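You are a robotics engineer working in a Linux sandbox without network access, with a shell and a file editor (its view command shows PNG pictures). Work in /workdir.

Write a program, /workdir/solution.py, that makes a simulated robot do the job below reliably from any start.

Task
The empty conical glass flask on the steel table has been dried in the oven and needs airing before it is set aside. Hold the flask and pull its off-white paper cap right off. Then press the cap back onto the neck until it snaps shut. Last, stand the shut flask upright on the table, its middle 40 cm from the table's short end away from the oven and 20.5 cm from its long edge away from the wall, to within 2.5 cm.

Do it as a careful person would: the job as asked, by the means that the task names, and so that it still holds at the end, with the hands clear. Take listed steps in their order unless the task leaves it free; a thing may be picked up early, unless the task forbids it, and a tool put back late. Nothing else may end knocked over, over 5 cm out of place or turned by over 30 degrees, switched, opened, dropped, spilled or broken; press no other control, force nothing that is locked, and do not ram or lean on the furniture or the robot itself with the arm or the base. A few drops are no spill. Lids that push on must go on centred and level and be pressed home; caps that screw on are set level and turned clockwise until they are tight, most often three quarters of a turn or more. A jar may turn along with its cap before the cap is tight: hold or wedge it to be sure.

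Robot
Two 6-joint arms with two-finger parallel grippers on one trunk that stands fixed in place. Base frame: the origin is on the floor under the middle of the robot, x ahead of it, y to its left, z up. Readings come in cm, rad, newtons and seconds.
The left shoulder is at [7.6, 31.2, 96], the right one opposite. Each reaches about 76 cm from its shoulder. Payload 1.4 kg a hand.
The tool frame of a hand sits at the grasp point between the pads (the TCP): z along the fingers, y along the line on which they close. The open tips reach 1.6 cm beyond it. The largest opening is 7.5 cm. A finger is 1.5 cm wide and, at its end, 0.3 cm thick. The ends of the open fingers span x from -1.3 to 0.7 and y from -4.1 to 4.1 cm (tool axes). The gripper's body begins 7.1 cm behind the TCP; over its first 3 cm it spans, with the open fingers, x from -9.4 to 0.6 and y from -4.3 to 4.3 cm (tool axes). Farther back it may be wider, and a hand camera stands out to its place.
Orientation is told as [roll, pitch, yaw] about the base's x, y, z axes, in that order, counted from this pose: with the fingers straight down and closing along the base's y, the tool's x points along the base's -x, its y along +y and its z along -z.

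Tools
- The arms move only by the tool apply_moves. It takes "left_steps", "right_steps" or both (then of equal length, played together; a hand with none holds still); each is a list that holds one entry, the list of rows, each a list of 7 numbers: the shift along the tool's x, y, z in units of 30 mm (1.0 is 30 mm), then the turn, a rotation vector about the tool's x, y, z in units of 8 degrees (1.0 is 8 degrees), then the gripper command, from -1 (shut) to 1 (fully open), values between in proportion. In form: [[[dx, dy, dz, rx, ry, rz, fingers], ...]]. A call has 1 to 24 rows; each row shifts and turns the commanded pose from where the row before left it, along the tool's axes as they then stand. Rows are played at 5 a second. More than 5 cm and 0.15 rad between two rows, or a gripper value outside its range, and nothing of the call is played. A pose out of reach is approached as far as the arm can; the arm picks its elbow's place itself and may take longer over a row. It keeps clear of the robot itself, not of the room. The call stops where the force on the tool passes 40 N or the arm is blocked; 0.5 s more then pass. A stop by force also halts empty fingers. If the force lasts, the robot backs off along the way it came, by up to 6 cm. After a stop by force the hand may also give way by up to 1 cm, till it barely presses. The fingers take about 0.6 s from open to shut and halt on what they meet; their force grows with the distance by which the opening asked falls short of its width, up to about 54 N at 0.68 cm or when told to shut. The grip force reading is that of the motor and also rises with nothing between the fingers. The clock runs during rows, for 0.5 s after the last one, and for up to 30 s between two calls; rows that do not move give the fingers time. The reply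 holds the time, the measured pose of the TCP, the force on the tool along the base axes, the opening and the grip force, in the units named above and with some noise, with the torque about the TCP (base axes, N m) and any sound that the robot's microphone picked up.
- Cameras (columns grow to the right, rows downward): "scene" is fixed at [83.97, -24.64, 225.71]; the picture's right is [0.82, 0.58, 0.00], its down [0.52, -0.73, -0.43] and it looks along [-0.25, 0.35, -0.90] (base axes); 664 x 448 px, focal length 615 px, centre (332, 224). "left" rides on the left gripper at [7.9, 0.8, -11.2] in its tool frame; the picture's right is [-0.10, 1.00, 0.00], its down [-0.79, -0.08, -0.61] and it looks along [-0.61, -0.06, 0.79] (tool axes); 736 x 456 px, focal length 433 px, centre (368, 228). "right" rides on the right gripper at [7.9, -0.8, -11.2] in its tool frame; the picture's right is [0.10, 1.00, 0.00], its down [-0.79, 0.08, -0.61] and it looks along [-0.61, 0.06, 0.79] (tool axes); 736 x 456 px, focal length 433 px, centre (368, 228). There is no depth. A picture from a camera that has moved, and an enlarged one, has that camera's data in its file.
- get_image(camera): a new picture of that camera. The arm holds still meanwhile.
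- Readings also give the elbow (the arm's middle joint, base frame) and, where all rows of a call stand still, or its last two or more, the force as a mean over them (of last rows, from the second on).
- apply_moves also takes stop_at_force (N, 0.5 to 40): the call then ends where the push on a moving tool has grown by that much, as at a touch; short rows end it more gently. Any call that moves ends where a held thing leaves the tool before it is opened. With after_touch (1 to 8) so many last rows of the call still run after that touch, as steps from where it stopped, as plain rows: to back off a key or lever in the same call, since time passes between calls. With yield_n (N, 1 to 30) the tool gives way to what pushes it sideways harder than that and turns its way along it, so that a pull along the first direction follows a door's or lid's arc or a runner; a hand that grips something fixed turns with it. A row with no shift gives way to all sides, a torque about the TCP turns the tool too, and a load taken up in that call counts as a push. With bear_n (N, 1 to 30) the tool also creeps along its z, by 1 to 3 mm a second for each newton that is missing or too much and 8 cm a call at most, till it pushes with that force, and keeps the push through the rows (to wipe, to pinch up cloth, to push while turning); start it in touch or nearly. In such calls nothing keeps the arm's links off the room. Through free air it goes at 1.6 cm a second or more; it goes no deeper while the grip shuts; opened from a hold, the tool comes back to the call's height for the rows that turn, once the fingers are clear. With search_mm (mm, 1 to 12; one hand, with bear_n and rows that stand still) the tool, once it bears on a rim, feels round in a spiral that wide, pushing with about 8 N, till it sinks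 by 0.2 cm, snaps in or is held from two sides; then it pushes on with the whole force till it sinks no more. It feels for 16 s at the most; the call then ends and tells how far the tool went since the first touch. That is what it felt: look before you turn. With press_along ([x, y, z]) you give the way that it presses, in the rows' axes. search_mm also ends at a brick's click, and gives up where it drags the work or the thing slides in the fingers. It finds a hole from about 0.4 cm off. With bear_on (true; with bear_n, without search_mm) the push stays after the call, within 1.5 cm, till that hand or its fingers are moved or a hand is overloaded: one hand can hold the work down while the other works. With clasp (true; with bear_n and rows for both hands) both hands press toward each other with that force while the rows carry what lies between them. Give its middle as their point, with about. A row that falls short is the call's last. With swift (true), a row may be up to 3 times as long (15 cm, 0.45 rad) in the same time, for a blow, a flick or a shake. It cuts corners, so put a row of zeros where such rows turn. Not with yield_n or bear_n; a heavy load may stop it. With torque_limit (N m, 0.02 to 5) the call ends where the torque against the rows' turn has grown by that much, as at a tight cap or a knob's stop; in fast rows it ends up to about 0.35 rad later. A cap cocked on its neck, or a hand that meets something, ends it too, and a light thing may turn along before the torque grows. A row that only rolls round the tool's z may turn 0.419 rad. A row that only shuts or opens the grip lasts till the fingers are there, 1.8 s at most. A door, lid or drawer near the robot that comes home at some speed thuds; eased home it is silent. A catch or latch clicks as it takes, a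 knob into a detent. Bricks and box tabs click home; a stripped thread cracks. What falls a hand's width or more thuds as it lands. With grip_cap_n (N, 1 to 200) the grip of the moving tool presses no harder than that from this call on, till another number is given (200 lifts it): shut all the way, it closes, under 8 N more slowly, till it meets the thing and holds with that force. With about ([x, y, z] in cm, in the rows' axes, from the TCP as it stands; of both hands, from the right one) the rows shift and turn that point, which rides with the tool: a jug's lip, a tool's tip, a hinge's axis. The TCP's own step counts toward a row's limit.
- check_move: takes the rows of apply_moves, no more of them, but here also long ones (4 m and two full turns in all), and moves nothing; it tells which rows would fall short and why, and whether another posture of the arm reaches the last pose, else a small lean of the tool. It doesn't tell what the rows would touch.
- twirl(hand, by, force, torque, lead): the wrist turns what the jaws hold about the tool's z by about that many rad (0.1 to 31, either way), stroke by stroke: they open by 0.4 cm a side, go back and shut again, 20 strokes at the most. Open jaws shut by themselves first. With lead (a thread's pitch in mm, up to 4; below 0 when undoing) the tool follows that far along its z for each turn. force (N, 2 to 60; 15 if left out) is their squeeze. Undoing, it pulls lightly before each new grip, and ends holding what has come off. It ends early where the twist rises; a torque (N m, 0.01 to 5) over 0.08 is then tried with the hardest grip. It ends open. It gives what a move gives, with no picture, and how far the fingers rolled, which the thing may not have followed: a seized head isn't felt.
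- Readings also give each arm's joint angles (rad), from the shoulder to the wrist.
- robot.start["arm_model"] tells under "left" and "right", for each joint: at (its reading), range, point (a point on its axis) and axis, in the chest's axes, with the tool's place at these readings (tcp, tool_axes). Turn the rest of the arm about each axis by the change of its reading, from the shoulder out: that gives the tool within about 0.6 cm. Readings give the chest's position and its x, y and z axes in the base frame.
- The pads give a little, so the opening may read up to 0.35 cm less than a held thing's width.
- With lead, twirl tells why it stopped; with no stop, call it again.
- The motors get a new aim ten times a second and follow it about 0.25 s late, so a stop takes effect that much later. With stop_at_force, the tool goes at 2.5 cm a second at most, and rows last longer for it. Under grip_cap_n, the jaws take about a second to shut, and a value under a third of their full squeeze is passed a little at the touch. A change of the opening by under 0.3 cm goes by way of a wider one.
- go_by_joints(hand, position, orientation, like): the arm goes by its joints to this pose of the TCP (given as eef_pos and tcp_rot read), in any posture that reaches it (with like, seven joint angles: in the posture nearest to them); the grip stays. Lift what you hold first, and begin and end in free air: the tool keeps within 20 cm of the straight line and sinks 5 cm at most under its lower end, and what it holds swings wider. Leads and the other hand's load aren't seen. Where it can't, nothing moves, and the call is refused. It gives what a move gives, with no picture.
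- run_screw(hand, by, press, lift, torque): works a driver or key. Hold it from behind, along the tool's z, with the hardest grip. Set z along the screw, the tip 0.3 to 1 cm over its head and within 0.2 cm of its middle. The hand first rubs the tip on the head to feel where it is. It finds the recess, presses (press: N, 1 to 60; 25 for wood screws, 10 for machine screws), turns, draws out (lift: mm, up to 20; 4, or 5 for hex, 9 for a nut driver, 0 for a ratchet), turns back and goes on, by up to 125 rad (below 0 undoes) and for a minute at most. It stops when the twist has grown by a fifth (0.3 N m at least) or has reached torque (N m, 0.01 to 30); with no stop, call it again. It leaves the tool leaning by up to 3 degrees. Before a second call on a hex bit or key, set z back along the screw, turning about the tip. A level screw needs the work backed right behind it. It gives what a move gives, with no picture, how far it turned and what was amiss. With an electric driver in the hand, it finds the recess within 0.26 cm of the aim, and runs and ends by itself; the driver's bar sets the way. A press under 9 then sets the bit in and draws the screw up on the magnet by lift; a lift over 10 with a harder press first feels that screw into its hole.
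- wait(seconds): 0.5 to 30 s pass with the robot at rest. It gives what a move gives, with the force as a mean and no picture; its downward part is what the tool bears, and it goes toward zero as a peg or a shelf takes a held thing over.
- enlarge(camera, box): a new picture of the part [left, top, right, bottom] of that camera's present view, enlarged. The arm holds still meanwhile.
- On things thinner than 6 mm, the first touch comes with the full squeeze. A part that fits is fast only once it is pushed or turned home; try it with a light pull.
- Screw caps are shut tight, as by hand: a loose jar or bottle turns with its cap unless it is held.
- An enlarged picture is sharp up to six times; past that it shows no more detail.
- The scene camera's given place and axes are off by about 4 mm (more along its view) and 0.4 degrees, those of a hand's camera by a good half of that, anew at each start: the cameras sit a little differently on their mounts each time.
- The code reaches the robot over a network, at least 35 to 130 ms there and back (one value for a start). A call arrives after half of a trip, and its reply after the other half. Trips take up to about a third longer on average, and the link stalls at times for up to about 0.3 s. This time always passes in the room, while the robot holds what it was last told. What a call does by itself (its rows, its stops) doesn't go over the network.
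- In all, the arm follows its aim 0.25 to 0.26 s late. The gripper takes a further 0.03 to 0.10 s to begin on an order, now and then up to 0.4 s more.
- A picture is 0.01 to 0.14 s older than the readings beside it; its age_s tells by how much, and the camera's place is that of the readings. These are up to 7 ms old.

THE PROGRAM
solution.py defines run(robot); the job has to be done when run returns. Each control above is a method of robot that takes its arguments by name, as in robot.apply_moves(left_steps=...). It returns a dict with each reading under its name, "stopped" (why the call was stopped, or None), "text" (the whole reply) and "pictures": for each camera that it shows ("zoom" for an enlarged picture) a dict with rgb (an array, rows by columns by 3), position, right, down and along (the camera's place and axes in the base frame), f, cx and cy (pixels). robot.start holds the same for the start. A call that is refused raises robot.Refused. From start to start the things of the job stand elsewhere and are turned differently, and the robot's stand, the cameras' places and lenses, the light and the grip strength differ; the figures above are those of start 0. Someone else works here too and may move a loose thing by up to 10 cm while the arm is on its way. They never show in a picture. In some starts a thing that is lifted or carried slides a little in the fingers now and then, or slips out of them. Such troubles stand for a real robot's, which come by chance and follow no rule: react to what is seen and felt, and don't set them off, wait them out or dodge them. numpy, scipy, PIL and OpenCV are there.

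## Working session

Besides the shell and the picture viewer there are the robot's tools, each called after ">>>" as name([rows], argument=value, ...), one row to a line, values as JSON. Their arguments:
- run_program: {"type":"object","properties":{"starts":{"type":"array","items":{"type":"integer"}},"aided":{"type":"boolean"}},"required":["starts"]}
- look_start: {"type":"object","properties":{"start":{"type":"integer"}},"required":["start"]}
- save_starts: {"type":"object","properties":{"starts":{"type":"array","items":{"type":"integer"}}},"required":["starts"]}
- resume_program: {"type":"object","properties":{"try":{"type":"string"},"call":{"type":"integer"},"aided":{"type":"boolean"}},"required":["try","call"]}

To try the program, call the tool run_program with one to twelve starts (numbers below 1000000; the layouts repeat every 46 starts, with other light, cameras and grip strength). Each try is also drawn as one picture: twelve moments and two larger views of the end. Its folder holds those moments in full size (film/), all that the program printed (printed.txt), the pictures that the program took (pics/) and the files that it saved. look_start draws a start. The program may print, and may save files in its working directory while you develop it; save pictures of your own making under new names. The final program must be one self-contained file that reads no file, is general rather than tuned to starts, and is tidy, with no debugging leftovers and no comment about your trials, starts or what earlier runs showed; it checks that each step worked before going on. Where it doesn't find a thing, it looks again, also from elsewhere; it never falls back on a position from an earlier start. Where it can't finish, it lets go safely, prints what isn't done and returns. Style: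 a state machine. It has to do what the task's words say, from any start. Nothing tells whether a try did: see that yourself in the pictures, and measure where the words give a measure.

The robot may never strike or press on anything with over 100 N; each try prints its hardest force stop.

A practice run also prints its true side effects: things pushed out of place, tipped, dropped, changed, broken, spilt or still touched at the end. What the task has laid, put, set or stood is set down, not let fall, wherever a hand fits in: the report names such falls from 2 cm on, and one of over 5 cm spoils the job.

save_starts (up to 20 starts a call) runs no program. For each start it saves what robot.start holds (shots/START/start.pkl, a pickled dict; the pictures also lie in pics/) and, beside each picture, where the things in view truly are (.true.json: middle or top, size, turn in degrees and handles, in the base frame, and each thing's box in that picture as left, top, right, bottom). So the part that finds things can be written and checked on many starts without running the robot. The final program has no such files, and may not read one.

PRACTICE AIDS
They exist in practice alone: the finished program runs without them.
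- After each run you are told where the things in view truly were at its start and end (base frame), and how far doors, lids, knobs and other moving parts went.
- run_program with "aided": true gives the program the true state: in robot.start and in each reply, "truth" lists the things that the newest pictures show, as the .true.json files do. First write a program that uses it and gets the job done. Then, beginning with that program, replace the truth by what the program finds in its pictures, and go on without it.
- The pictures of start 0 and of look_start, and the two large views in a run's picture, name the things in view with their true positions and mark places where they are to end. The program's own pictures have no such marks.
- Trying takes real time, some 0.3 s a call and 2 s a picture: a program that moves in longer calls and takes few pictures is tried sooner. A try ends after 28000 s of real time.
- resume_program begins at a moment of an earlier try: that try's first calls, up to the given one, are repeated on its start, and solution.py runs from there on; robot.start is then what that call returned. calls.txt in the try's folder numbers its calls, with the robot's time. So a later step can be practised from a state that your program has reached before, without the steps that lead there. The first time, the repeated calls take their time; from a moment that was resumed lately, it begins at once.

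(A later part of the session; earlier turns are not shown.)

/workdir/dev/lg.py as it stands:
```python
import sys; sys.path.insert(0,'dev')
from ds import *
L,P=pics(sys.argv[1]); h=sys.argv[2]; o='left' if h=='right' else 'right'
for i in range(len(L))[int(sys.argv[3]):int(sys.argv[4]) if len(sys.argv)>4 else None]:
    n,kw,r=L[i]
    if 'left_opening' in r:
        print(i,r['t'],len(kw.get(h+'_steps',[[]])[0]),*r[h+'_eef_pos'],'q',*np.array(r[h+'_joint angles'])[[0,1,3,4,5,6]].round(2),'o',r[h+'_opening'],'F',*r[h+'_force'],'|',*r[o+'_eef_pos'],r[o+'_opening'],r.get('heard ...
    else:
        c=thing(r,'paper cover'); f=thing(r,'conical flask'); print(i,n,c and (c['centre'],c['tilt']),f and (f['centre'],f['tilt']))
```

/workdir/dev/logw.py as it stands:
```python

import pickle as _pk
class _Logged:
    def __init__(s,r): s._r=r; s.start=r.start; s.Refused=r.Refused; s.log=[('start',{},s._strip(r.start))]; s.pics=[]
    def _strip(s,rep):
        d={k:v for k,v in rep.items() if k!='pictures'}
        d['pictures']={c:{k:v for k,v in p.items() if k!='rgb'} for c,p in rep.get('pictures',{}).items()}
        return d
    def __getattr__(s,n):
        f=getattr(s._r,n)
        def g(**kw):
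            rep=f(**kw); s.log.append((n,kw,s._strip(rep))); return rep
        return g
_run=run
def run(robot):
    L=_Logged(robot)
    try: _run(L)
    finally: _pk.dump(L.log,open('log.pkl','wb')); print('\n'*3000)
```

View /workdir/dev/m1.png

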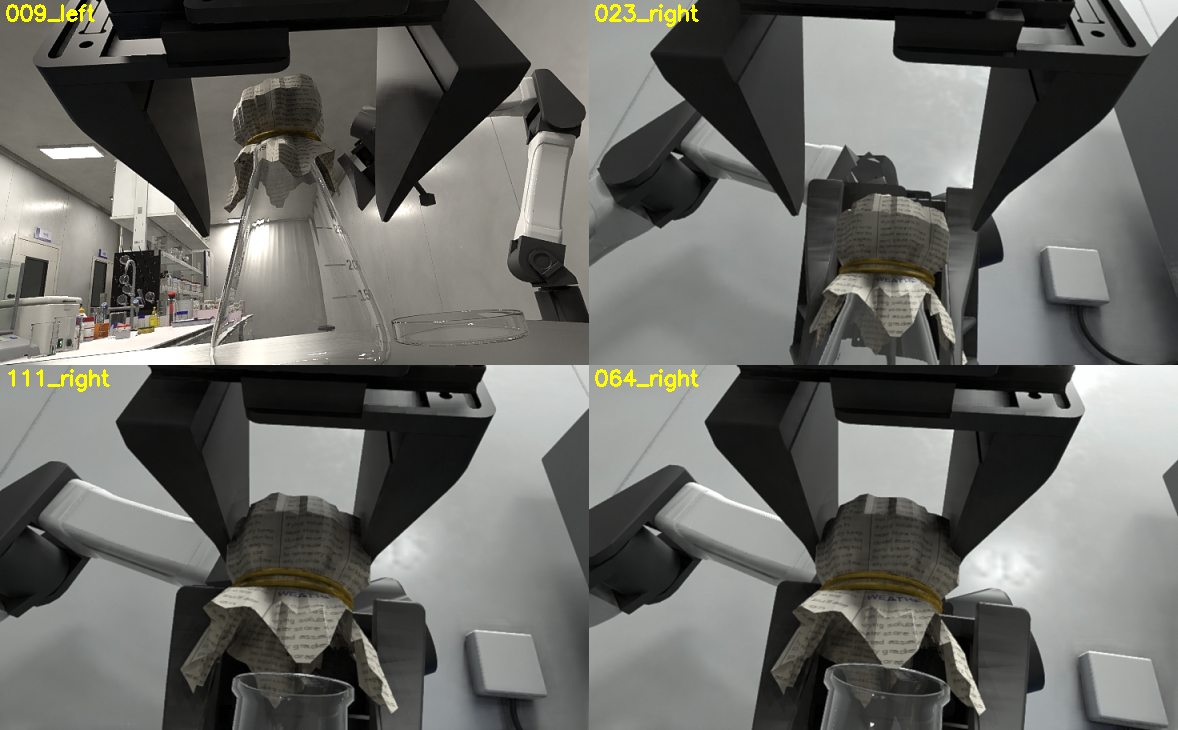

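```bash
cd /workdir && grep -n -A9 'STATE carry_over' runs/021_start35/printed.txt | head -12 | cut -c1-120;  python3 dev/lg.py 021_start35 left 132 146 | cut -c1-130; python3 dev/lg.py 021_start18 right 56 66 | cut -c1-130;  python3 dev/lg.py 021_start1 left 113 131 | cut -c1-130
```

```text
101:STATE carry_over
102-  carry 1.8197460214287924 [70.18 12.5  89.59] [-76.   -26.85  17.19] 6
103-Trouble in carry_over: the flask slipped
104-STATE <lambda>
105-STATE survey
106-flask [65.75 14.34 90.  ] [36.4  21.64]
107-STATE decide
108-STATE pick_up
109-  look left 0 band [ 1.86 -1.07 -2.13] fit [-0.39  0.17 -0.03] roll 1.0 ev 0.68
110-      trust 0.6
--
116:STATE carry_over
132 170.7 0 43.38 20.69 96.92 q -0.14 0.24 1.92 0.67 0.32 -1.23 o 5.67 F 1.7 1.2 8.4 | 42.86 19.5 103.09 4.47 snap 
133 get_image ([42.9, 20.4, 102.7], 0) ([42.9, 20.4, 97.1], 0)
134 171.9 0 43.37 20.69 96.92 q -0.14 0.24 1.92 0.67 0.32 -1.23 o 5.67 F 0.9 1.3 7.5 | 42.89 19.47 103.17 4.47  
135 172.9 0 43.37 20.69 96.92 q -0.14 0.24 1.92 0.67 0.32 -1.23 o 5.67 F 1.6 0.0 7.1 | 42.9 19.44 103.12 7.49  
136 175.7 0 43.37 20.68 96.92 q -0.14 0.24 1.92 0.67 0.32 -1.23 o 5.67 F 0.9 0.9 7.2 | 41.17 7.59 105.59 7.49  
137 179.2 0 43.36 20.68 96.92 q -0.14 0.24 1.92 0.67 0.32 -1.23 o 5.67 F 1.5 1.0 7.3 | 33.49 -31.33 110.94 7.49  
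138 180.2 2 43.4 20.53 97.13 q -0.14 0.24 1.92 0.66 0.3 -1.22 o 5.67 F -1.2 0.6 -0.1 | 33.5 -31.33 110.94 7.49  
139 181.8 3 43.13 20.55 97.8 q -0.14 0.22 1.9 0.71 0.32 -1.22 o 5.67 F 0.0 1.4 -2.5 | 33.5 -31.33 110.95 7.49  
140 183.0 2 43.47 20.61 98.45 q -0.14 0.22 1.88 0.72 0.32 -1.23 o 5.67 F -1.4 -0.9 -3.9 | 33.5 -31.33 110.95 7.49  
141 188.5 24 67.43 15.09 98.59 q 0.14 0.66 1.42 -0.18 1.18 -0.13 o 4.01 F -10.5 2.0 -0.3 | 33.5 -31.35 110.97 7.49  
142 189.8 3 69.5 12.75 98.62 q 0.21 0.75 1.28 -0.14 1.31 -0.08 o 4.01 F -8.6 2.5 -0.4 | 33.5 -31.34 110.98 7.49  
143 190.6 0 69.48 12.73 98.63 q 0.21 0.75 1.28 -0.14 1.31 -0.08 o 4.01 F -5.5 1.7 0.7 | 33.01 -31.11 111.38 7.49  
144 191.6 2 69.44 12.77 98.67 q 0.21 0.75 1.27 -0.12 1.31 -0.08 o 4.01 F -3.1 1.6 -0.4 | 33.0 -31.03 111.41 7.49  
145 192.6 1 69.43 12.75 98.67 q 0.21 0.75 1.27 -0.12 1.31 -0.08 o 7.5 F -3.4 1.1 0.1 | 33.0 -31.03 111.41 7.49  
56 67.7 0 54.62 5.98 98.1 q 0.41 0.91 0.91 0.46 0.48 -0.63 o 5.68 F -0.3 -1.6 7.3 | 55.91 6.81 103.33 7.48  
57 70.4 0 54.62 5.98 98.1 q 0.41 0.91 0.91 0.46 0.48 -0.63 o 5.68 F -1.3 -1.6 5.9 | 49.59 16.93 105.46 7.48  
58 72.6 0 54.62 5.99 98.1 q 0.41 0.91 0.91 0.46 0.48 -0.63 o 5.68 F -0.4 -0.5 7.0 | 32.82 30.97 111.0 7.48  
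59 73.7 2 54.61 6.02 98.44 q 0.41 0.91 0.91 0.45 0.47 -0.62 o 5.68 F 3.9 0.1 0.4 | 32.82 30.98 111.01 7.48  
60 75.2 3 54.51 6.12 99.28 q 0.42 0.92 0.85 0.52 0.48 -0.63 o 5.68 F -8.7 -3.7 -2.7 | 32.83 30.98 111.02 7.48  
61 76.0 1 54.43 6.01 99.52 q 0.41 0.91 0.84 0.54 0.48 -0.63 o 5.68 F -11.0 -3.8 -4.5 | 32.83 30.98 111.02 7.48  
62 78.5 24 57.97 -2.74 100.38 q 0.27 0.65 1.33 0.09 0.64 -0.4 o 2.56 F -2.5 -0.9 -2.1 | 32.83 30.96 111.03 7.48  stopped in row 10
63 79.6 0 58.07 -2.8 100.34 q 0.27 0.65 1.33 0.08 0.64 -0.4 o 0.01 F -0.4 0.2 2.2 | 33.21 30.9 110.59 7.48  
64 80.6 2 58.04 -2.67 100.48 q 0.27 0.65 1.33 0.07 0.64 -0.4 o 0.01 F -1.7 -0.3 0.1 | 33.21 30.9 110.59 7.48  
65 81.9 1 58.07 -2.6 100.66 q 0.27 0.65 1.33 0.06 0.63 -0.4 o 7.49 F -4.5 -0.7 -0.2 | 33.21 30.9 110.59 7.48  
113 143.2 0 52.72 9.66 96.63 q 0.13 0.7 1.25 0.76 0.35 -1.04 o 5.54 F -0.4 0.8 6.2 | 33.31 -31.12 110.92 7.51  
114 144.2 2 52.66 9.69 96.86 q 0.12 0.7 1.25 0.77 0.34 -1.05 o 5.56 F -5.1 -1.2 -0.4 | 33.31 -31.13 110.93 7.51  
115 145.7 3 52.47 9.61 97.82 q 0.13 0.7 1.21 0.83 0.34 -1.06 o 5.56 F 5.4 0.2 -0.9 | 33.32 -31.13 110.94 7.51  
116 146.5 1 52.64 9.53 97.86 q 0.13 0.7 1.21 0.81 0.34 -1.05 o 5.56 F -2.7 0.5 -1.9 | 33.32 -31.14 110.94 7.51  
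117 147.2 1 52.58 9.49 97.87 q 0.13 0.7 1.21 0.82 0.34 -1.05 o 5.56 F -1.1 -0.3 -3.6 | 33.32 -31.14 110.94 7.51  
118 148.0 1 52.71 9.3 98.09 q 0.13 0.68 1.24 0.76 0.34 -1.03 o 5.56 F 10.0 2.1 -0.9 | 33.32 -31.14 110.95 7.51  
119 153.6 24 69.59 12.58 97.72 q 0.2 0.78 1.24 -0.11 1.28 -0.03 o 5.17 F 0.3 0.4 -0.1 | 33.33 -31.16 110.97 7.51  
120 154.6 2 69.75 12.68 97.86 q 0.2 0.78 1.24 -0.12 1.29 -0.02 o 5.17 F -3.4 1.2 -1.8 | 33.31 -31.17 110.97 7.51  
121 155.3 1 69.83 12.86 97.97 q 0.19 0.78 1.24 -0.12 1.29 -0.02 o 5.17 F 0.6 -0.2 -1.8 | 33.31 -31.17 110.97 7.51  
122 156.7 4 69.86 12.7 97.3 q 0.2 0.78 1.27 -0.16 1.29 -0.02 o 5.17 F 0.3 0.7 2.7 | 33.31 -31.18 110.97 7.51  
123 157.6 2 69.9 12.76 97.22 q 0.2 0.78 1.28 -0.18 1.3 -0.02 o 5.17 F 4.1 -0.4 3.2 | 33.31 -31.18 110.98 7.51  
124 159.1 2 69.9 12.8 97.14 q 0.2 0.78 1.28 -0.18 1.29 -0.02 o 5.17 F -3.5 1.0 3.1 | 33.31 -31.19 110.98 7.51  
125 160.0 2 69.86 12.69 97.3 q 0.2 0.78 1.28 -0.19 1.29 -0.03 o 5.17 F 1.3 0.0 -0.1 | 33.31 -31.19 110.99 7.51  
126 161.0 1 69.86 12.68 97.31 q 0.2 0.78 1.28 -0.19 1.3 -0.03 o 7.46 F 5.9 -0.9 -0.1 | 33.31 -31.19 110.99 7.51  
127 163.8 11 58.96 17.31 104.37 q 0.17 0.25 1.82 -0.22 1.35 -0.01 o 7.46 F 6.1 -0.6 0.8 | 33.29 -31.2 110.98 7.51  
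128 166.6 11 32.64 31.06 111.18 q -0.38 -0.45 1.85 1.03 0.85 -0.64 o 7.46 F 2.5 -1.8 -0.5 | 33.29 -31.21 110.99 7.51  
129 get_image ([68.7, 11.8, 102.7], 0) ([68.7, 11.8, 97.1], 0)
130 171.0 9 52.82 16.15 102.86 q 0.29 0.18 1.7 0.31 1.57 0.0 o 7.46 F -6.4 3.2 -3.2 | 33.3 -31.22 111.01 7.51  
```

```bash
cd /workdir && ls dev && cat dev/mk.sh && cat dev/p1_core.py dev/p2_hand.py
```

```text
ds.py
e1.py
e2.py
e3.py
e4.py
e5.py
e6.py
e7.py
e8.py
e9.py
eb.py
kin.py
lay.py
lg.py
lib0.py
logw.py
m1.png
m2.png
mk.sh
mont.py
old_p5.txt
p1_core.py
p2_hand.py
p3_scene.py
p4_plan.py
p5_job.py
pr.sh
sm.sh
t1.py
t10.py
t11.py
t12.py
t2.py
t3.py
t4.py
t5.py
t6.py
t7.py
t8.py
t9.py
v.py
x1.py
x2.py
x3.py
x4.py
x5.py
cd /workdir
if [ "$1" = final ]; then cat dev/p[1-9]_*.py | grep -v '#DBG' > solution.py; else cat dev/p[1-9]_*.py $2 dev/logw.py > solution.py; fi
python3 -m py_compile solution.py && wc -l solution.py; rm -rf __pycache__
"""Air the conical flask: pull its cap off, snap it back on and stand the flask at its place.

Lengths are in cm and angles in rad, in the base frame unless a name says otherwise.
"""
from collections import Counter, namedtuple
from itertools import product

import cv2
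import numpy as np
from scipy import ndimage, optimize
from scipy.spatial.transform import Rotation

SIDES = ("left", "right")
UP = np.array([0.0, 0.0, 1.0])
FLAT = np.array([1.0, 1.0, 0.0])
FINGERS_DOWN = np.diag([-1.0, 1.0, -1.0])


# ---------------------------------------------------------------- geometry

def unit(v):
    v = np.asarray(v, float)
    return v / np.maximum(np.linalg.norm(v, axis=-1, keepdims=True), 1e-12)


def norm(v):
    return float(np.linalg.norm(v))


def turn(vector):
    return cv2.Rodrigues(np.array(vector, float))[0]


def rotvec(matrix):
    return Rotation.from_matrix(matrix).as_rotvec()


def swing(a, b):
    """The least rotation vector that takes direction a to direction b."""
    cross = np.cross(a, b)
    return unit(cross) * np.arctan2(norm(cross), a @ b)


def level(heading):
    return np.array([np.cos(heading), np.sin(heading), 0.0])


def tool_axes(heading, dip):
    """A tool that points along a heading, dips below level and closes its fingers level."""
    z = level(heading) * np.cos(dip) - UP * np.sin(dip)
    y = level(heading + np.pi / 2)
    return np.column_stack([np.cross(y, z), y, z])


def between(a, b, share):
    """The pose part of the way from pose a to pose b."""
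    return a[0] + (b[0] - a[0]) * share, turn(rotvec(b[1] @ a[1].T) * share) @ a[1]


# ---------------------------------------------------------------- arms

class Arm:
    """Kinematics of one arm, its commanded pose, and the lead that its joints' friction needs."""

    JOINTS = [0, 1, 3, 4, 5, 6]
    STIFFNESS = np.array([80.0, 80.0, 80.0, 10.0, 10.0, 10.0])  # N m per rad
    DRAG = np.array([0.003, 0.011, 0.004, 0.003, 0.005, 0.002])  # rad of lead that move a joint

    def __init__(self, start, side):
        model = start["arm_model"][side]
        origin, chest = np.array(start["chest position"]), np.array(start["chest axes"])
        self.side = side
        self.zero = np.array(model["at"])[self.JOINTS]
        self.low, self.high = np.array(model["range"])[self.JOINTS].T
        self.points = np.array(model["point"])[self.JOINTS] @ chest + origin
        self.axes = unit(np.array(model["axis"])[self.JOINTS] @ chest)
        self.tcp = np.array(model["tcp"]) @ chest + origin
        self.tool = Rotation.from_matrix((np.array(model["tool_axes"]) @ chest).T).as_matrix()
        self.sag = np.zeros(6)
        self.fingers = 1.0
        self.read(start)
        self.command, self.wanted = self.pose, self.q

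    def read(self, reply):
        rot = Rotation.from_euler("xyz", reply[self.side + "_tcp_rot"]).as_matrix() @ FINGERS_DOWN
        self.pose = (np.array(reply[self.side + "_eef_pos"], float), rot)
        self.q = np.array(reply[self.side + "_joint angles"])[self.JOINTS]
        self.opening = reply[self.side + "_opening"]
        self.force = np.array(reply[self.side + "_force"], float)

    def forward(self, q):
        """The tool's pose, the Jacobian and the joints' places."""
        rot, shift = np.eye(3), np.zeros(3)
        places, axes = np.empty((6, 3)), np.empty((6, 3))
        for j, (point, axis, angle) in enumerate(zip(self.points, self.axes, q - self.zero)):
            places[j], axes[j] = rot @ point + shift, rot @ axis
            step = turn(axis * angle)
            shift, rot = shift + rot @ (point - step @ point), rot @ step
        tcp = rot @ self.tcp + shift
        return (tcp, rot @ self.tool), np.vstack([np.cross(axes, tcp - places).T, axes.T]), places

    def solve(self, pose, q):
        """Joint angles near q for a pose, and by how much they miss it."""
        for _ in range(40):
            (tcp, rot), jacobian, _ = self.forward(q)
            error = np.r_[pose[0] - tcp, 20 * rotvec(pose[1] @ rot.T)]
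            if error @ error < 1e-5:
                break
            jacobian[3:] *= 20
            damping = (0.05 + 0.02 * error @ error) * np.eye(6)
            q = np.clip(q + np.linalg.solve(jacobian.T @ jacobian + damping, jacobian.T @ error), self.low, self.high)
        return q, norm(error)

    def rows(self, path, push=None):
        """Rows that lead the joints through the poses of a path; push (N, one for each pose) adds a force."""
        rows, q = [], self.q
        mark, driven = q.copy(), np.zeros(6)
        for k, pose in enumerate(path):
            q = self.solve(pose, q)[0]
            driven = np.clip(driven + (q - mark) / 0.002, -1, 1)
            mark = q
            lead = self.sag + driven * self.DRAG
            if push is not None:
                lead = lead + self.forward(q)[1][:3].T @ push[k] / 100 / self.STIFFNESS
            goal = self.forward(np.clip(q + lead, self.low + 0.01, self.high - 0.01))[0]
            shift = self.command[1].T @ (goal[0] - self.command[0])
            spin = rotvec(self.command[1].T @ goal[1])
            share = 1 / max(1.0, norm(shift) / 4.8, norm(spin) / 0.145)
            self.command = between(self.command, goal, share)
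            rows.append([*(shift * share / 3).tolist(), *(np.degrees(spin * share) / 8).tolist(), self.fingers])
        self.wanted = q
        return rows

    def learn_lead(self):
        """After a move through free air: make up for what the joints stayed short of."""
        self.sag = np.clip(self.sag + 0.55 * (self.wanted - self.q), -0.05, 0.05)


# ---------------------------------------------------------------- pictures

class View:
    """A picture and its camera. Given a tool's pose, the camera is told in that tool's axes."""

    def __init__(self, picture, tool=None):
        self.rgb = np.asarray(picture["rgb"], np.float32)
        self.grey = self.rgb.mean(axis=2)
        self.place = np.array(picture["position"], float)
        self.axes = np.array([picture["right"], picture["down"], picture["along"]], float)
        self.f, self.centre = picture["f"], np.array([picture["cx"], picture["cy"]]) - 0.5
        self.hidden = np.zeros_like(self.grey)
        self.debug = []  #DBG
        if tool is not None:
            self.place, self.axes = (self.place - tool[0]) @ tool[1], self.axes @ tool[1]

    def project(self, points):
        seen = (points - self.place) @ self.axes.T
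        return self.centre + self.f * seen[..., :2] / np.maximum(seen[..., 2:], 0.1)

    def rays(self, pixels):
        flat = (np.asarray(pixels, float) - self.centre) / self.f
        return unit(flat @ self.axes[:2] + self.axes[2])

    def at_height(self, pixels, z):
        rays = self.rays(pixels)
        return self.place + rays * (z - self.place[2]) / rays[..., 2:]

    def shows(self, pixels, margin=0):
        size = np.array(self.grey.shape[::-1])
        return np.all((pixels >= margin) & (pixels <= size - 1 - margin), axis=-1)

    def clear(self, pixels):
        return self.shows(pixels, 3) & (sample(self.hidden, pixels) < 0.5)


def blur(image, sigma):
    return cv2.GaussianBlur(image, (0, 0), sigma)


def sample(image, pixels):
    return ndimage.map_coordinates(image, [pixels[..., 1], pixels[..., 0]], order=1, mode="nearest")


# ---------------------------------------------------------------- the flask in a hand's camera

FOOT_RADIUS, FOOT_ROUND, CONE_SLANT = 4.25, 1.8, 0.272
SKIRT_HEIGHT, LIP_HEIGHT = 8.5, 14.2
BAND_RADIUS, BAND_HEIGHT = 2.2, 12.05
CAP_RADIUS, CAP_MOUTH, CAP_TOP = 2.3, 10.2, 15.2


def flask_profile():
    """Rows of radius, height and the normal's outward and upward parts, from the foot to the cap's skirt."""
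    angle = np.linspace(-1.55, CONE_SLANT, 60)
    foot = np.c_[FOOT_RADIUS + FOOT_ROUND * (np.cos(angle) - 1), FOOT_ROUND * (1 + np.sin(angle)), angle]
    rise = np.linspace(0.1, SKIRT_HEIGHT - foot[-1, 1], 45)
    rows = np.vstack([foot, foot[-1] + np.outer(rise, (-np.tan(CONE_SLANT), 1, 0))])
    return np.c_[rows[:, :2], np.cos(rows[:, 2]), np.sin(rows[:, 2])]


def outline(eye, foot, axis):
    """Points of the glass's outline as seen from the eye, and the glass's normals there."""
    rise = (eye - foot) @ axis
    near = eye - foot - axis * rise
    distance, near = norm(near), unit(near)
    r, z, out, up = flask_profile().T
    cosine = (out * r + up * (z - rise)) / (out * distance)
    keep = np.abs(cosine) < 1
    r, z, out, up, cosine = (a[keep, None] for a in (r, z, out, up, cosine))
    points, normals = [], []
    for way in (-1, 1):
        radial = cosine * near + way * np.sqrt(1 - cosine ** 2) * np.cross(axis, near)
        points.append((foot + r * radial + z * axis)[::way])
        normals.append((out * radial + up * axis)[::way])
    return np.vstack(points), np.vstack(normals)


def yellow_patches(view):
    """The pixels of each patch with the rubber band's colour, the largest first."""
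    rgb = blur(view.rgb, 0.8)
    rgb = rgb / np.median((rgb + 1) / (rgb.mean(axis=2, keepdims=True) + 1), axis=(0, 1))
    red, green, blue = np.moveaxis(rgb, 2, 0)
    hue = (green - blue) / np.maximum(red - blue, 0.1)
    yellow = ((red + green) / 2 - blue) / ((red + green) / 2 + 12) * (hue > 0.52) * (hue < 0.83)
    weak = yellow > 0.27
    count, labels = cv2.connectedComponents(cv2.dilate(weak.astype(np.uint8), np.ones((7, 7), np.uint8)))
    strong = np.bincount(labels[yellow > 0.38], minlength=count)
    return [np.argwhere(weak & (labels == k))[:, ::-1] for k in np.argsort(-strong)[:4] if k and strong[k] >= 25]


def band_middle(view, pixels, axis):
    """The middle of a ring of the band's size that lies round the axis and covers these pixels."""
    rays = view.rays(pixels)
    across = unit(np.cross(axis, rays.mean(axis=0)))
    ahead = np.cross(across, axis)
    bearing = np.arctan2(rays @ across, rays @ ahead)
    first, last = np.percentile(bearing, [0.3, 99.7])
    middle, distance = (first + last) / 2, BAND_RADIUS / np.sin((last - first) / 2)
    aside = distance * np.sin(bearing - middle)
    run = distance * np.cos(bearing - middle) - np.sqrt(np.maximum(BAND_RADIUS ** 2 - aside ** 2, 0))
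    rise = run * (rays @ axis) / np.hypot(rays @ across, rays @ ahead)
    if rise.std() > 0.45:
        return None
    return view.place + distance * (np.cos(middle) * ahead + np.sin(middle) * across) + rise.mean() * axis


def find_band(view, expected, axis, within):
    """The middle of the cap's band, if it is seen this near to where it is expected."""
    for pixels in yellow_patches(view):
        middle = band_middle(view, pixels, axis) if view.shows(pixels, 1).all() else None
        if middle is not None and norm(middle - expected) < within:
            return middle
    return None


def edge_evidence(view, pixels, outward, reach):
    """For each outline pixel and each step outward from it: how much an outermost edge shows there."""
    steps = np.arange(-reach, reach + 0.25, 0.5)
    spots = pixels[:, None] + outward[:, None] * steps[:, None]
    slope = np.gradient(sample(blur(view.grey, 0.7), spots), 0.5, axis=1)
    slope = np.abs(ndimage.uniform_filter1d(np.clip(slope, -6, 6), 3, axis=0))
    edge = slope ** 2 / (slope ** 2 + 1.5 ** 2)
    beyond = np.roll(ndimage.uniform_filter1d(edge, 7, axis=1), -9, axis=1)
    return ndimage.gaussian_filter1d((edge - 0.7 * beyond) * view.shows(spots, 3), 1.2, axis=1)


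def fit_outline(view, band, axis):
    """Fit the glass's outline under a band. Gives the band's middle and the flask's axis as the glass
    tells them, and the evidence on the weaker flank (0 to 1)."""
    across = unit(np.cross(axis, band - view.place))
    shifts = np.array([0.1 * across, 0.03 * (band - view.place), 0.12 * axis, 0 * axis, 0 * axis])
    spins = np.array([0 * axis, 0 * axis, 0 * axis, 0.03 * across, 0.07 * np.cross(across, axis)])
    chance = np.random.default_rng(0)
    state, evidence = np.zeros(5), 0.0
    for spread, reach in ((1.2, 90), (0.5, 50), (0.15, 20)):
        middle, leaned = band + state @ shifts, turn(state @ spins) @ axis
        points, normals = outline(view.place, middle - BAND_HEIGHT * leaned, leaned)
        pixels = view.project(points)
        if view.shows(pixels).sum() < 20:
            return band, axis, 0.0
        outward = unit(normals @ view.axes[:2].T)
        motions = shifts[:, None] + np.cross(spins[:, None], points - middle)
        effect = ((view.project(points + 0.01 * motions) - pixels) * outward).sum(axis=2) * 100
        table = edge_evidence(view, pixels, outward, reach)
        tries = np.vstack([np.zeros(5), chance.normal(0, spread, (6000, 5))])
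        for round_ in range(7):
            columns = np.clip(np.rint(2 * (tries @ effect + reach)).astype(int), 0, table.shape[1] - 1)
            found = table[np.arange(len(table)), columns]
            order = np.argsort(1.5 * ((state + tries) ** 2).sum(axis=1) - found.sum(axis=1))[:40]
            best, found = tries[order], found[order[0]]
            jumps = chance.normal(0, spread * 0.3 * 0.65 ** round_, (40, 40, 5)) * chance.random((40, 40, 1))
            tries = np.vstack([best, (best + jumps).reshape(-1, 5)])
        state = state + best[0]
        flanks = [view.shows(pixels, 3) & (way * normals @ across > 0) for way in (-1, 1)]
        evidence = min(found[flank].sum() / max(flank.sum(), 15) for flank in flanks)
    return band + state @ shifts, turn(state @ spins) @ axis, float(evidence)
```

```bash
cd /workdir && cat dev/p3_scene.py dev/p4_plan.py
```

```text
# ---------------------------------------------------------------- the table in the scene camera

TABLE_HEIGHT, TABLE_WIDTH = 90.0, 60.0
FREE_LENGTH, OVEN_SETBACK = 62.0, 7.7  # from the short end and from the long edge to the oven
BOX_HEIGHT, DISH_HEIGHT, DISH_RADIUS = 5.0, 1.5, 4.5
GOAL = np.array([40.0, 20.5])


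class Table:
    """Places on the table: along it from the free short end, and across it from the free long edge."""

    def __init__(self, corner, heading):
        self.corner, self.heading = np.array([corner[0], corner[1], TABLE_HEIGHT]), heading
        self.axes = np.array([level(heading), level(heading + np.pi / 2)])

    def point(self, place, height=0.0):
        return self.corner + np.asarray(place) @ self.axes + height * UP

    def place(self, point):
        return (point - self.corner) @ self.axes.T


def grid(first, second):
    return np.stack(np.meshgrid(first, second, indexing="ij"), axis=-1)


def shade(view):
    return np.log(view.grey + 15)


def speckle(view):
    """How rough the picture is in every direction: high on carpet, low on steel and along plain edges."""
    down, right = np.gradient(blur(shade(view), 0.8))
    a, b, c = (blur(part, 1.6) for part in (down * down, right * right, down * right))
    return np.sqrt(np.maximum((a + b) / 2 - np.hypot((a - b) / 2, c), 0))


def hide_arms(view, arms):
    """Mark the parts of the picture that the arms and hands cover."""
    for arm in arms:
        (tcp, rot), _, joints = arm.forward(arm.q)
        hand = tcp + np.array([[-4.0, 0, -16], [-4, 0, -8], [-1, 0, -2], [7, 0, -11]]) @ rot.T
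        links = [(a, b, 5.5) for a, b in zip(joints, joints[1:])]
        for a, b, radius in links + [(hand[0], hand[1], 9.0), (hand[1], hand[2], 6.0), (hand[0], hand[3], 3.5)]:
            width = int(2 * radius * view.f / norm((a + b) / 2 - view.place))
            ends = np.rint(view.project(np.array([a, b]))).astype(int).tolist()
            cv2.line(view.hidden, tuple(ends[0]), tuple(ends[1]), 1.0, width)


def main_heading(view):
    """The heading, up to a quarter turn, along which most edges run in the table's plane."""
    steps = np.arange(-50.0, 50.0, 0.25)
    places = grid(steps, steps)
    pixels = view.project(Table((60.0, 0.0), 0.0).point(places))
    slope = np.stack(np.gradient(blur(sample(shade(view), pixels), 1.0)), axis=-1)
    size = np.linalg.norm(slope, axis=-1)
    keep = view.clear(pixels) & (size > 0.015) & (np.linalg.norm(places, axis=-1) < 50)
    places, slope = places[keep], slope[keep] / (size[keep, None] + 0.03)

    def sharpness(heading):
        ways = level(heading)[:2], level(heading + np.pi / 2)[:2]
        sums = (np.bincount((places @ way * 16 + 900).astype(int), slope @ way) for way in ways)
        return sum((ndimage.gaussian_filter1d(part, 4) ** 2).sum() for part in sums)

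    coarse = max(np.radians(np.arange(0, 90, 1.0)), key=sharpness)
    return max(coarse + np.radians(np.arange(-1, 1, 0.1)), key=sharpness)


def window_mean(layer, weight, spans, prior):
    """For each cell, the weighted mean of a layer over a window given by offsets along both axes."""
    (u0, u1), (v0, v1) = spans
    pad, (rows, columns) = int(np.abs(spans).max()), layer.shape
    sums = (np.pad(cv2.integral(1.0 * part), pad, mode="edge") for part in (layer * weight, weight))
    corners = ((1, u1, v1), (-1, u0, v1), (-1, u1, v0), (1, u0, v0))
    part, whole = (sum(sign * s[pad + u:, pad + v:][:rows, :columns] for sign, u, v in corners) for s in sums)
    unseen = 0.15 * (u1 - u0) * (v1 - v0)
    return (part + prior * unseen) / (whole + unseen)


def find_table(view):
    """The table, from its free corner: two edges with carpet outside and steel, brushed lengthwise, inside."""
    rough = speckle(view)
    rough = np.clip(rough / np.percentile(rough, 88) * 4 - 1, 0, 1)
    along, across = np.arange(-70.0, 70.0, 0.25), np.arange(-65.0, 80.0, 0.25)
    best, table = 0.0, None
    for heading in main_heading(view) + np.pi / 2 * np.arange(-2, 2):
        frame = Table((55.0, 0.0), heading)
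        pixels = view.project(frame.point(grid(along, across)))
        plan, carpet, seen = blur(sample(shade(view), pixels), 0.7), sample(rough, pixels), view.clear(pixels)

        def border(axis, inward):
            slope = ndimage.uniform_filter1d(np.abs(np.gradient(plan, axis=axis)), 7, axis=1 - axis)
            inside = np.roll(ndimage.maximum_filter1d(slope, 27, axis=axis), -16 * inward, axis=axis)
            return np.clip(slope / (inside + 0.004) - 1, 0, 1.5) / 1.5

        end = window_mean(border(0, 1), seen, ((0, 1), (0, 220)), 0.0)
        edge = window_mean(border(1, 1), seen, ((0, 240), (0, 1)), 0.0)
        far = ndimage.maximum_filter1d(window_mean(border(1, -1), seen, ((0, 240), (240, 241)), 0.1), 7, axis=1)
        floor = np.sqrt((0.05 + window_mean(carpet, seen, ((0, 220), (-60, 0)), 0.0))
                        * (0.05 + window_mean(carpet, seen, ((-60, 0), (0, 220)), 0.0)))
        streaks = [np.abs(np.diff(ndimage.uniform_filter1d(plan, 15, axis=axis), 2, axis=1 - axis, prepend=0, append=0))
                   for axis in (0, 1)]
        grain = window_mean((streaks[0] - streaks[1]) / (sum(streaks) + 5e-4), seen, ((4, 230), (4, 230)), 0.0)
        steel = 1 - window_mean(carpet, seen, ((4, 230), (4, 230)), 0.3)
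        score = np.sqrt(np.maximum(end * edge, 0)) * (1 + far) * floor * steel ** 4 * np.exp(2 * grain)
        score *= np.linalg.norm(grid(along, across) + GOAL, axis=-1) < 40
        u, v = np.unravel_index(np.argmax(score), score.shape)
        if score[u, v] > best:
            best, table = score[u, v], Table(frame.point([along[u] - 0.15, across[v] - 0.55]), heading)
        view.debug.append((score[u, v], end[u, v], edge[u, v], far[u, v], floor[u, v], steel[u, v], grain[u, v]))  #DBG
    return table if best > 0.08 else None


class Plan:
    """The free part of the table as seen from straight above, in a plane at some height over it."""

    CELL = 0.2

    def __init__(self, view, table, height):
        self.places = grid(np.arange(-5, FREE_LENGTH + 5, self.CELL), np.arange(-5, TABLE_WIDTH + 8, self.CELL))
        pixels = view.project(table.point(self.places, height))
        self.rgb = np.stack([sample(view.rgb[..., k], pixels) for k in range(3)], axis=-1)
        self.shade, self.shown, self.seen = sample(shade(view), pixels), view.shows(pixels), view.clear(pixels)
        self.inside = self.seen & np.all((self.places > 1) & (self.places < [FREE_LENGTH - 2, TABLE_WIDTH - 1]), axis=-1)

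    def disc_mean(self, layer, radius):
        size = 2 * int(radius / self.CELL) + 1
        disc = cv2.getStructuringElement(cv2.MORPH_ELLIPSE, (size, size)).astype(np.float32)
        return cv2.filter2D(layer.astype(np.float32), -1, disc / disc.sum())

    def ringed(self, radii, contrast):
        """For each cell: how fully an edge at one of these radii runs round it (0 to 1)."""
        slope = np.gradient(blur(self.shade, 0.8))
        total = 0.0
        for angle in np.arange(20) * np.pi / 10:
            way = level(angle)[:2]
            edge = np.minimum(np.abs(slope[0] * way[0] + slope[1] * way[1]) / contrast, 1) * self.seen
            total += np.max([np.roll(edge, np.rint(-r * way / self.CELL).astype(int), (0, 1)) for r in radii], axis=0)
        return total / 20

    def peak(self, score):
        """The middle of the highest hill of a score, and its height."""
        score = score * self.inside
        top = np.unravel_index(np.argmax(score), score.shape)
        weight = np.maximum(score - 0.6 * score[top], 0) * (np.linalg.norm(self.places - self.places[top], axis=-1) < 2)
        return np.tensordot(weight, self.places) / max(weight.sum(), 1e-9), score[top]


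def find_cap(view, table, height=CAP_TOP - 0.4):
    """The table's point under the cap: a pale, even disc, warmer than the steel, with an edge all round."""
    plan = Plan(view, table, height)
    grey = plan.rgb.mean(axis=2)
    warmth = np.log((plan.rgb[..., 0] + 5) / (plan.rgb[..., 2] + 5))
    warmth = plan.disc_mean(warmth - np.median(warmth[plan.inside & (grey < 200)]), 1.9)
    spread = np.sqrt(np.maximum(plan.disc_mean(plan.shade ** 2, 1.8) - plan.disc_mean(plan.shade, 1.8) ** 2, 0))
    pale = np.interp(plan.disc_mean(grey, 1.8), (60, 110, 200, 240), (0, 0.7, 1.1, 1.8))
    ringed = plan.ringed(np.arange(2.0, 3.05, 0.2), 0.04)
    score = ringed ** 4 * pale * np.clip(warmth / 0.08 + 0.2, 0, 1.2) / (1 + (spread / 0.12) ** 4)
    place, strength = plan.peak(score)
    far = np.linalg.norm(plan.places - place, axis=-1) > 5; k = np.unravel_index(np.argmax(score * plan.inside), score.shape)  #DBG
    view.debug = [strength, (score * plan.inside * far).max(), ringed[k], pale[k], warmth[k], spread[k]]; k = np.unravel_index(np.argmax(score * plan.inside * far), score.shape); view.debug += [*plan.places[k], ringed[k], pale[k], warmth[k], spread[k]]  #DBG
    return table.point(place) if strength > 0.45 else None


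def find_obstacles(view, table, flask):
    """Blocks that the hands must keep off: their lower and upper bounds on the table, and their heights."""
    blocks = [((FREE_LENGTH, OVEN_SETBACK), (125.0, TABLE_WIDTH), 80.0), ((-100.0, TABLE_WIDTH + 1), (200.0, 200.0), 200.0)]
    plan = Plan(view, table, BOX_HEIGHT)
    blueness = np.log((plan.rgb[..., 2] + 5) / (plan.rgb[..., 0] + 5))
    blue = (blueness - np.median(blueness[plan.inside]) > 0.45) & plan.shown & (plan.places[..., 0] < FREE_LENGTH)
    labels, _ = ndimage.label(ndimage.binary_opening(blue, iterations=2))
    for part in ndimage.find_objects(labels):
        if blue[part].sum() * plan.CELL ** 2 > 15:
            blocks.append((plan.places[part][0, 0], plan.places[part][-1, -1], BOX_HEIGHT))
    plan = Plan(view, table, DISH_HEIGHT / 2)
    apart = np.linalg.norm(plan.places - table.place(flask), axis=-1) > 7
    calm = plan.disc_mean(np.hypot(*np.gradient(blur(plan.shade, 0.8))), 2.4) < 0.02
    place, strength = plan.peak(plan.ringed((3.3, 3.5, 3.7), 0.03) * apart * calm)
    view.debug = [place, strength]  #DBG
    if strength > 0.6:
        blocks.append((place - DISH_RADIUS, place + DISH_RADIUS, DISH_HEIGHT))
    return blocks

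# ---------------------------------------------------------------- planning

Grip = namedtuple("Grip", "heading dip height short roll", defaults=(0.0,))
Carry = namedtuple("Carry", "strain arm grip target heading bow")
Work = namedtuple("Work", "strain holder hold puller pull")

# Ways to grip the cone (dip, height, how far short of the axis), and what each costs: the flatter
# ones reach farther, but bring the hand's camera nearer to the table.
CONE_GRIPS = (((0.35, 7.5, 0.6), 0.0), ((0.26, 8.1, 0.6), 0.8), ((0.19, 8.6, 0.8), 3.0))
HOLD_GRIP, CAP_GRIP = (0.3, 7.5, 0.7), (0.08, 13.8, 0.3)
CARRY_LIFT, CLEAR_LIFT = 1.4, 5.8
HOPELESS = 60.0


def inward(arm):
    """The sign of the headings that lead from this arm's side toward the middle."""
    return -1.0 if arm.side == "left" else 1.0


def straight_heading(arm, point):
    return np.arctan2(*(point - arm.points[0])[1::-1])


def rest_pose(arm, spread=0.0):
    place = np.array([33.0 - spread, -inward(arm) * (31.0 + 0.6 * spread), TABLE_HEIGHT + 21.0])
    return place, tool_axes(inward(arm) * (0.55 - 0.05 * spread), 0.6)


def grip_pose(foot, grip, back=0.0, rise=0.0):
    """The tool's pose for a grip on the flask with this foot, or some way back and up from it."""
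    roll = turn(level(grip.heading) * grip.roll)
    offset = UP * (grip.height - BAND_HEIGHT) - level(grip.heading) * (grip.short + back)
    return foot + UP * (BAND_HEIGHT + rise) + roll @ offset, roll @ tool_axes(grip.heading, grip.dip)


def approach(arm, foot, grip):
    """The poses from which a hand looks at the flask on its way in, and last the grip's own."""
    bend = grip.heading - straight_heading(arm, foot)
    return [grip_pose(foot, grip._replace(heading=grip.heading - 0.5 * bend, dip=0.6, height=13.5), 15.0),
            grip_pose(foot, grip._replace(heading=grip.heading - 0.1 * bend, dip=0.42, height=9.0), 8.5),
            grip_pose(foot, grip, 4.5, 0.2),
            grip_pose(foot, grip)]


def carry_path(foot, grip, target, heading, bow):
    """The flask's feet and the hand's grips along a carry that bows out sideways by so much."""
    aside = unit(np.cross(UP, target - foot)) * bow
    return [(foot + (target - foot) * share + aside * np.sin(np.pi * share),
             grip._replace(heading=grip.heading + (heading - grip.heading) * share)) for share in np.linspace(0, 1, 9)]


class Planner:
    """Chooses hands, grips and places by their strain: how near they come to joints' ends and to things."""

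    def __init__(self, arms, table, blocks):
        self.arms, self.table, self.blocks = arms, table, blocks

    def crowding(self, centres, radii):
        places, heights = self.table.place(centres), centres[:, 2] - TABLE_HEIGHT
        gaps = [np.hypot(np.linalg.norm(places - np.clip(places, low, high), axis=1), np.maximum(heights - top, 0))
                for low, high, top in self.blocks]
        return 12.0 * np.exp(-1.5 * np.min(np.array(gaps) - radii))

    def strain(self, arm, poses):
        balls = np.array([[7.9, -0.8 * inward(arm), -11.2, 1.8], [0, 4, 1, 1], [0, -4, 1, 1],
                          [-4, 6, -11, 3.5], [-4, -6, -11, 3.5]])
        q, worst = np.array([0.2, 0.5, 1.5, 0.0, 1.2, 0.0]), np.zeros(4)
        for pose in poses:
            q, miss = arm.solve(pose, q)
            if miss > 0.05:
                return np.inf
            room = np.array([q[2] - 0.24, np.pi / 2 - abs(q[4] - np.pi / 2), min(*(q - arm.low), *(arm.high - q))])
            centres = np.vstack([pose[0] + balls[:, :3] @ pose[1].T, arm.forward(q)[2][2:]])
            crowding = self.crowding(centres, np.r_[balls[:, 3], np.full(4, 4.5)])
            worst = np.maximum(worst, np.r_[((0.5, 0.22, 0.1) / np.maximum(room, 1e-3)) ** 2, crowding])
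        return worst.sum()

    def carry(self, foot, target, held=None):
        """The easiest way to carry the flask to a target; held is the arm and grip that have it already."""
        options = []
        for arm in [held[0]] if held else self.arms:
            for shape, cost in [(held[1][1:], 0.0)] if held else CONE_GRIPS:
                def graded(point, first):
                    headings = straight_heading(arm, point) + inward(arm) * np.radians(np.arange(-36, 61, 12))
                    grips = [Grip(heading, *shape) for heading in headings]
                    return [(self.strain(arm, approach(arm, point, grip)[first:][::-1]), grip) for grip in grips]

                ends = graded(target, 1)
                for before, grip in [(0.0, held[1])] if held else graded(foot, 0):
                    options += [Carry(cost + before + after + 0.2 * abs(end.heading - grip.heading) + abs(bow) / 12,
                                      arm, grip, target, end.heading, bow) for after, end in ends for bow in (0, 6, -6)]
        best = None
        for option in sorted(options, key=lambda option: option.strain)[:80]:
            if option.strain >= (best.strain if best else HOPELESS):
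                break
            path = carry_path(foot, *option[2:])
            poses = [grip_pose(*step, rise=CARRY_LIFT) for step in path]
            bulges = np.array([step[0] + 2.0 * UP for step in path[1:-1]])
            strain = option.strain + self.strain(option.arm, poses) + self.crowding(bulges, FOOT_RADIUS)
            if strain < (best.strain if best else HOPELESS):
                best = option._replace(strain=strain)
        return best

    def work(self, foot):
        """The easiest way for the hands to face each other across the flask: one on the cone, one on the cap."""
        options = []
        for holder, puller in (self.arms, self.arms[::-1]):
            angles = np.radians(np.arange(72, 105, 4))
            holds = [Grip(inward(holder) * angle, *HOLD_GRIP) for angle in angles]
            holds = [(0.5 * self.strain(holder, approach(holder, foot, grip)[::-1]), grip) for grip in holds]
            pulls = [Grip(inward(puller) * angle, *CAP_GRIP) for angle in angles]
            pulls = [(self.strain(puller, [grip_pose(foot, grip, rise=CLEAR_LIFT + 1), *approach(puller, foot, grip)]), grip)
                     for grip in pulls]
            swap = np.interp(norm(self.table.point(GOAL) - holder.points[0]), (66, 74), (0, 1.5))
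            for (first, hold), (second, pull) in product(holds, pulls):
                askew = ((abs(hold.heading - pull.heading) - np.pi) / 0.16) ** 2
                options.append(Work(first + second + askew + swap, holder, hold, puller, pull))
        return min(options, key=lambda option: option.strain)

    def work_place(self, foot):
        """The free spot of the table, well inside its edges, where both hands work most easily."""
        def free(spot):
            return self.table.place(spot).min() > FOOT_RADIUS and self.crowding(spot[None], FOOT_RADIUS) < 0.5

        def cost(spot):
            return self.work(spot).strain + 0.4 * max(7 - self.table.place(spot).min(), 0) + 0.03 * norm(spot - foot)

        lines = grid(np.arange(-6.0, 9.1, 3.0), np.arange(51.0, 63.0, 0.25))
        spots = [next(filter(free, (np.array([x, y, TABLE_HEIGHT]) for y, x in line)), None) for line in lines]
        return min((spot for spot in spots if spot is not None), key=cost, default=foot)
```

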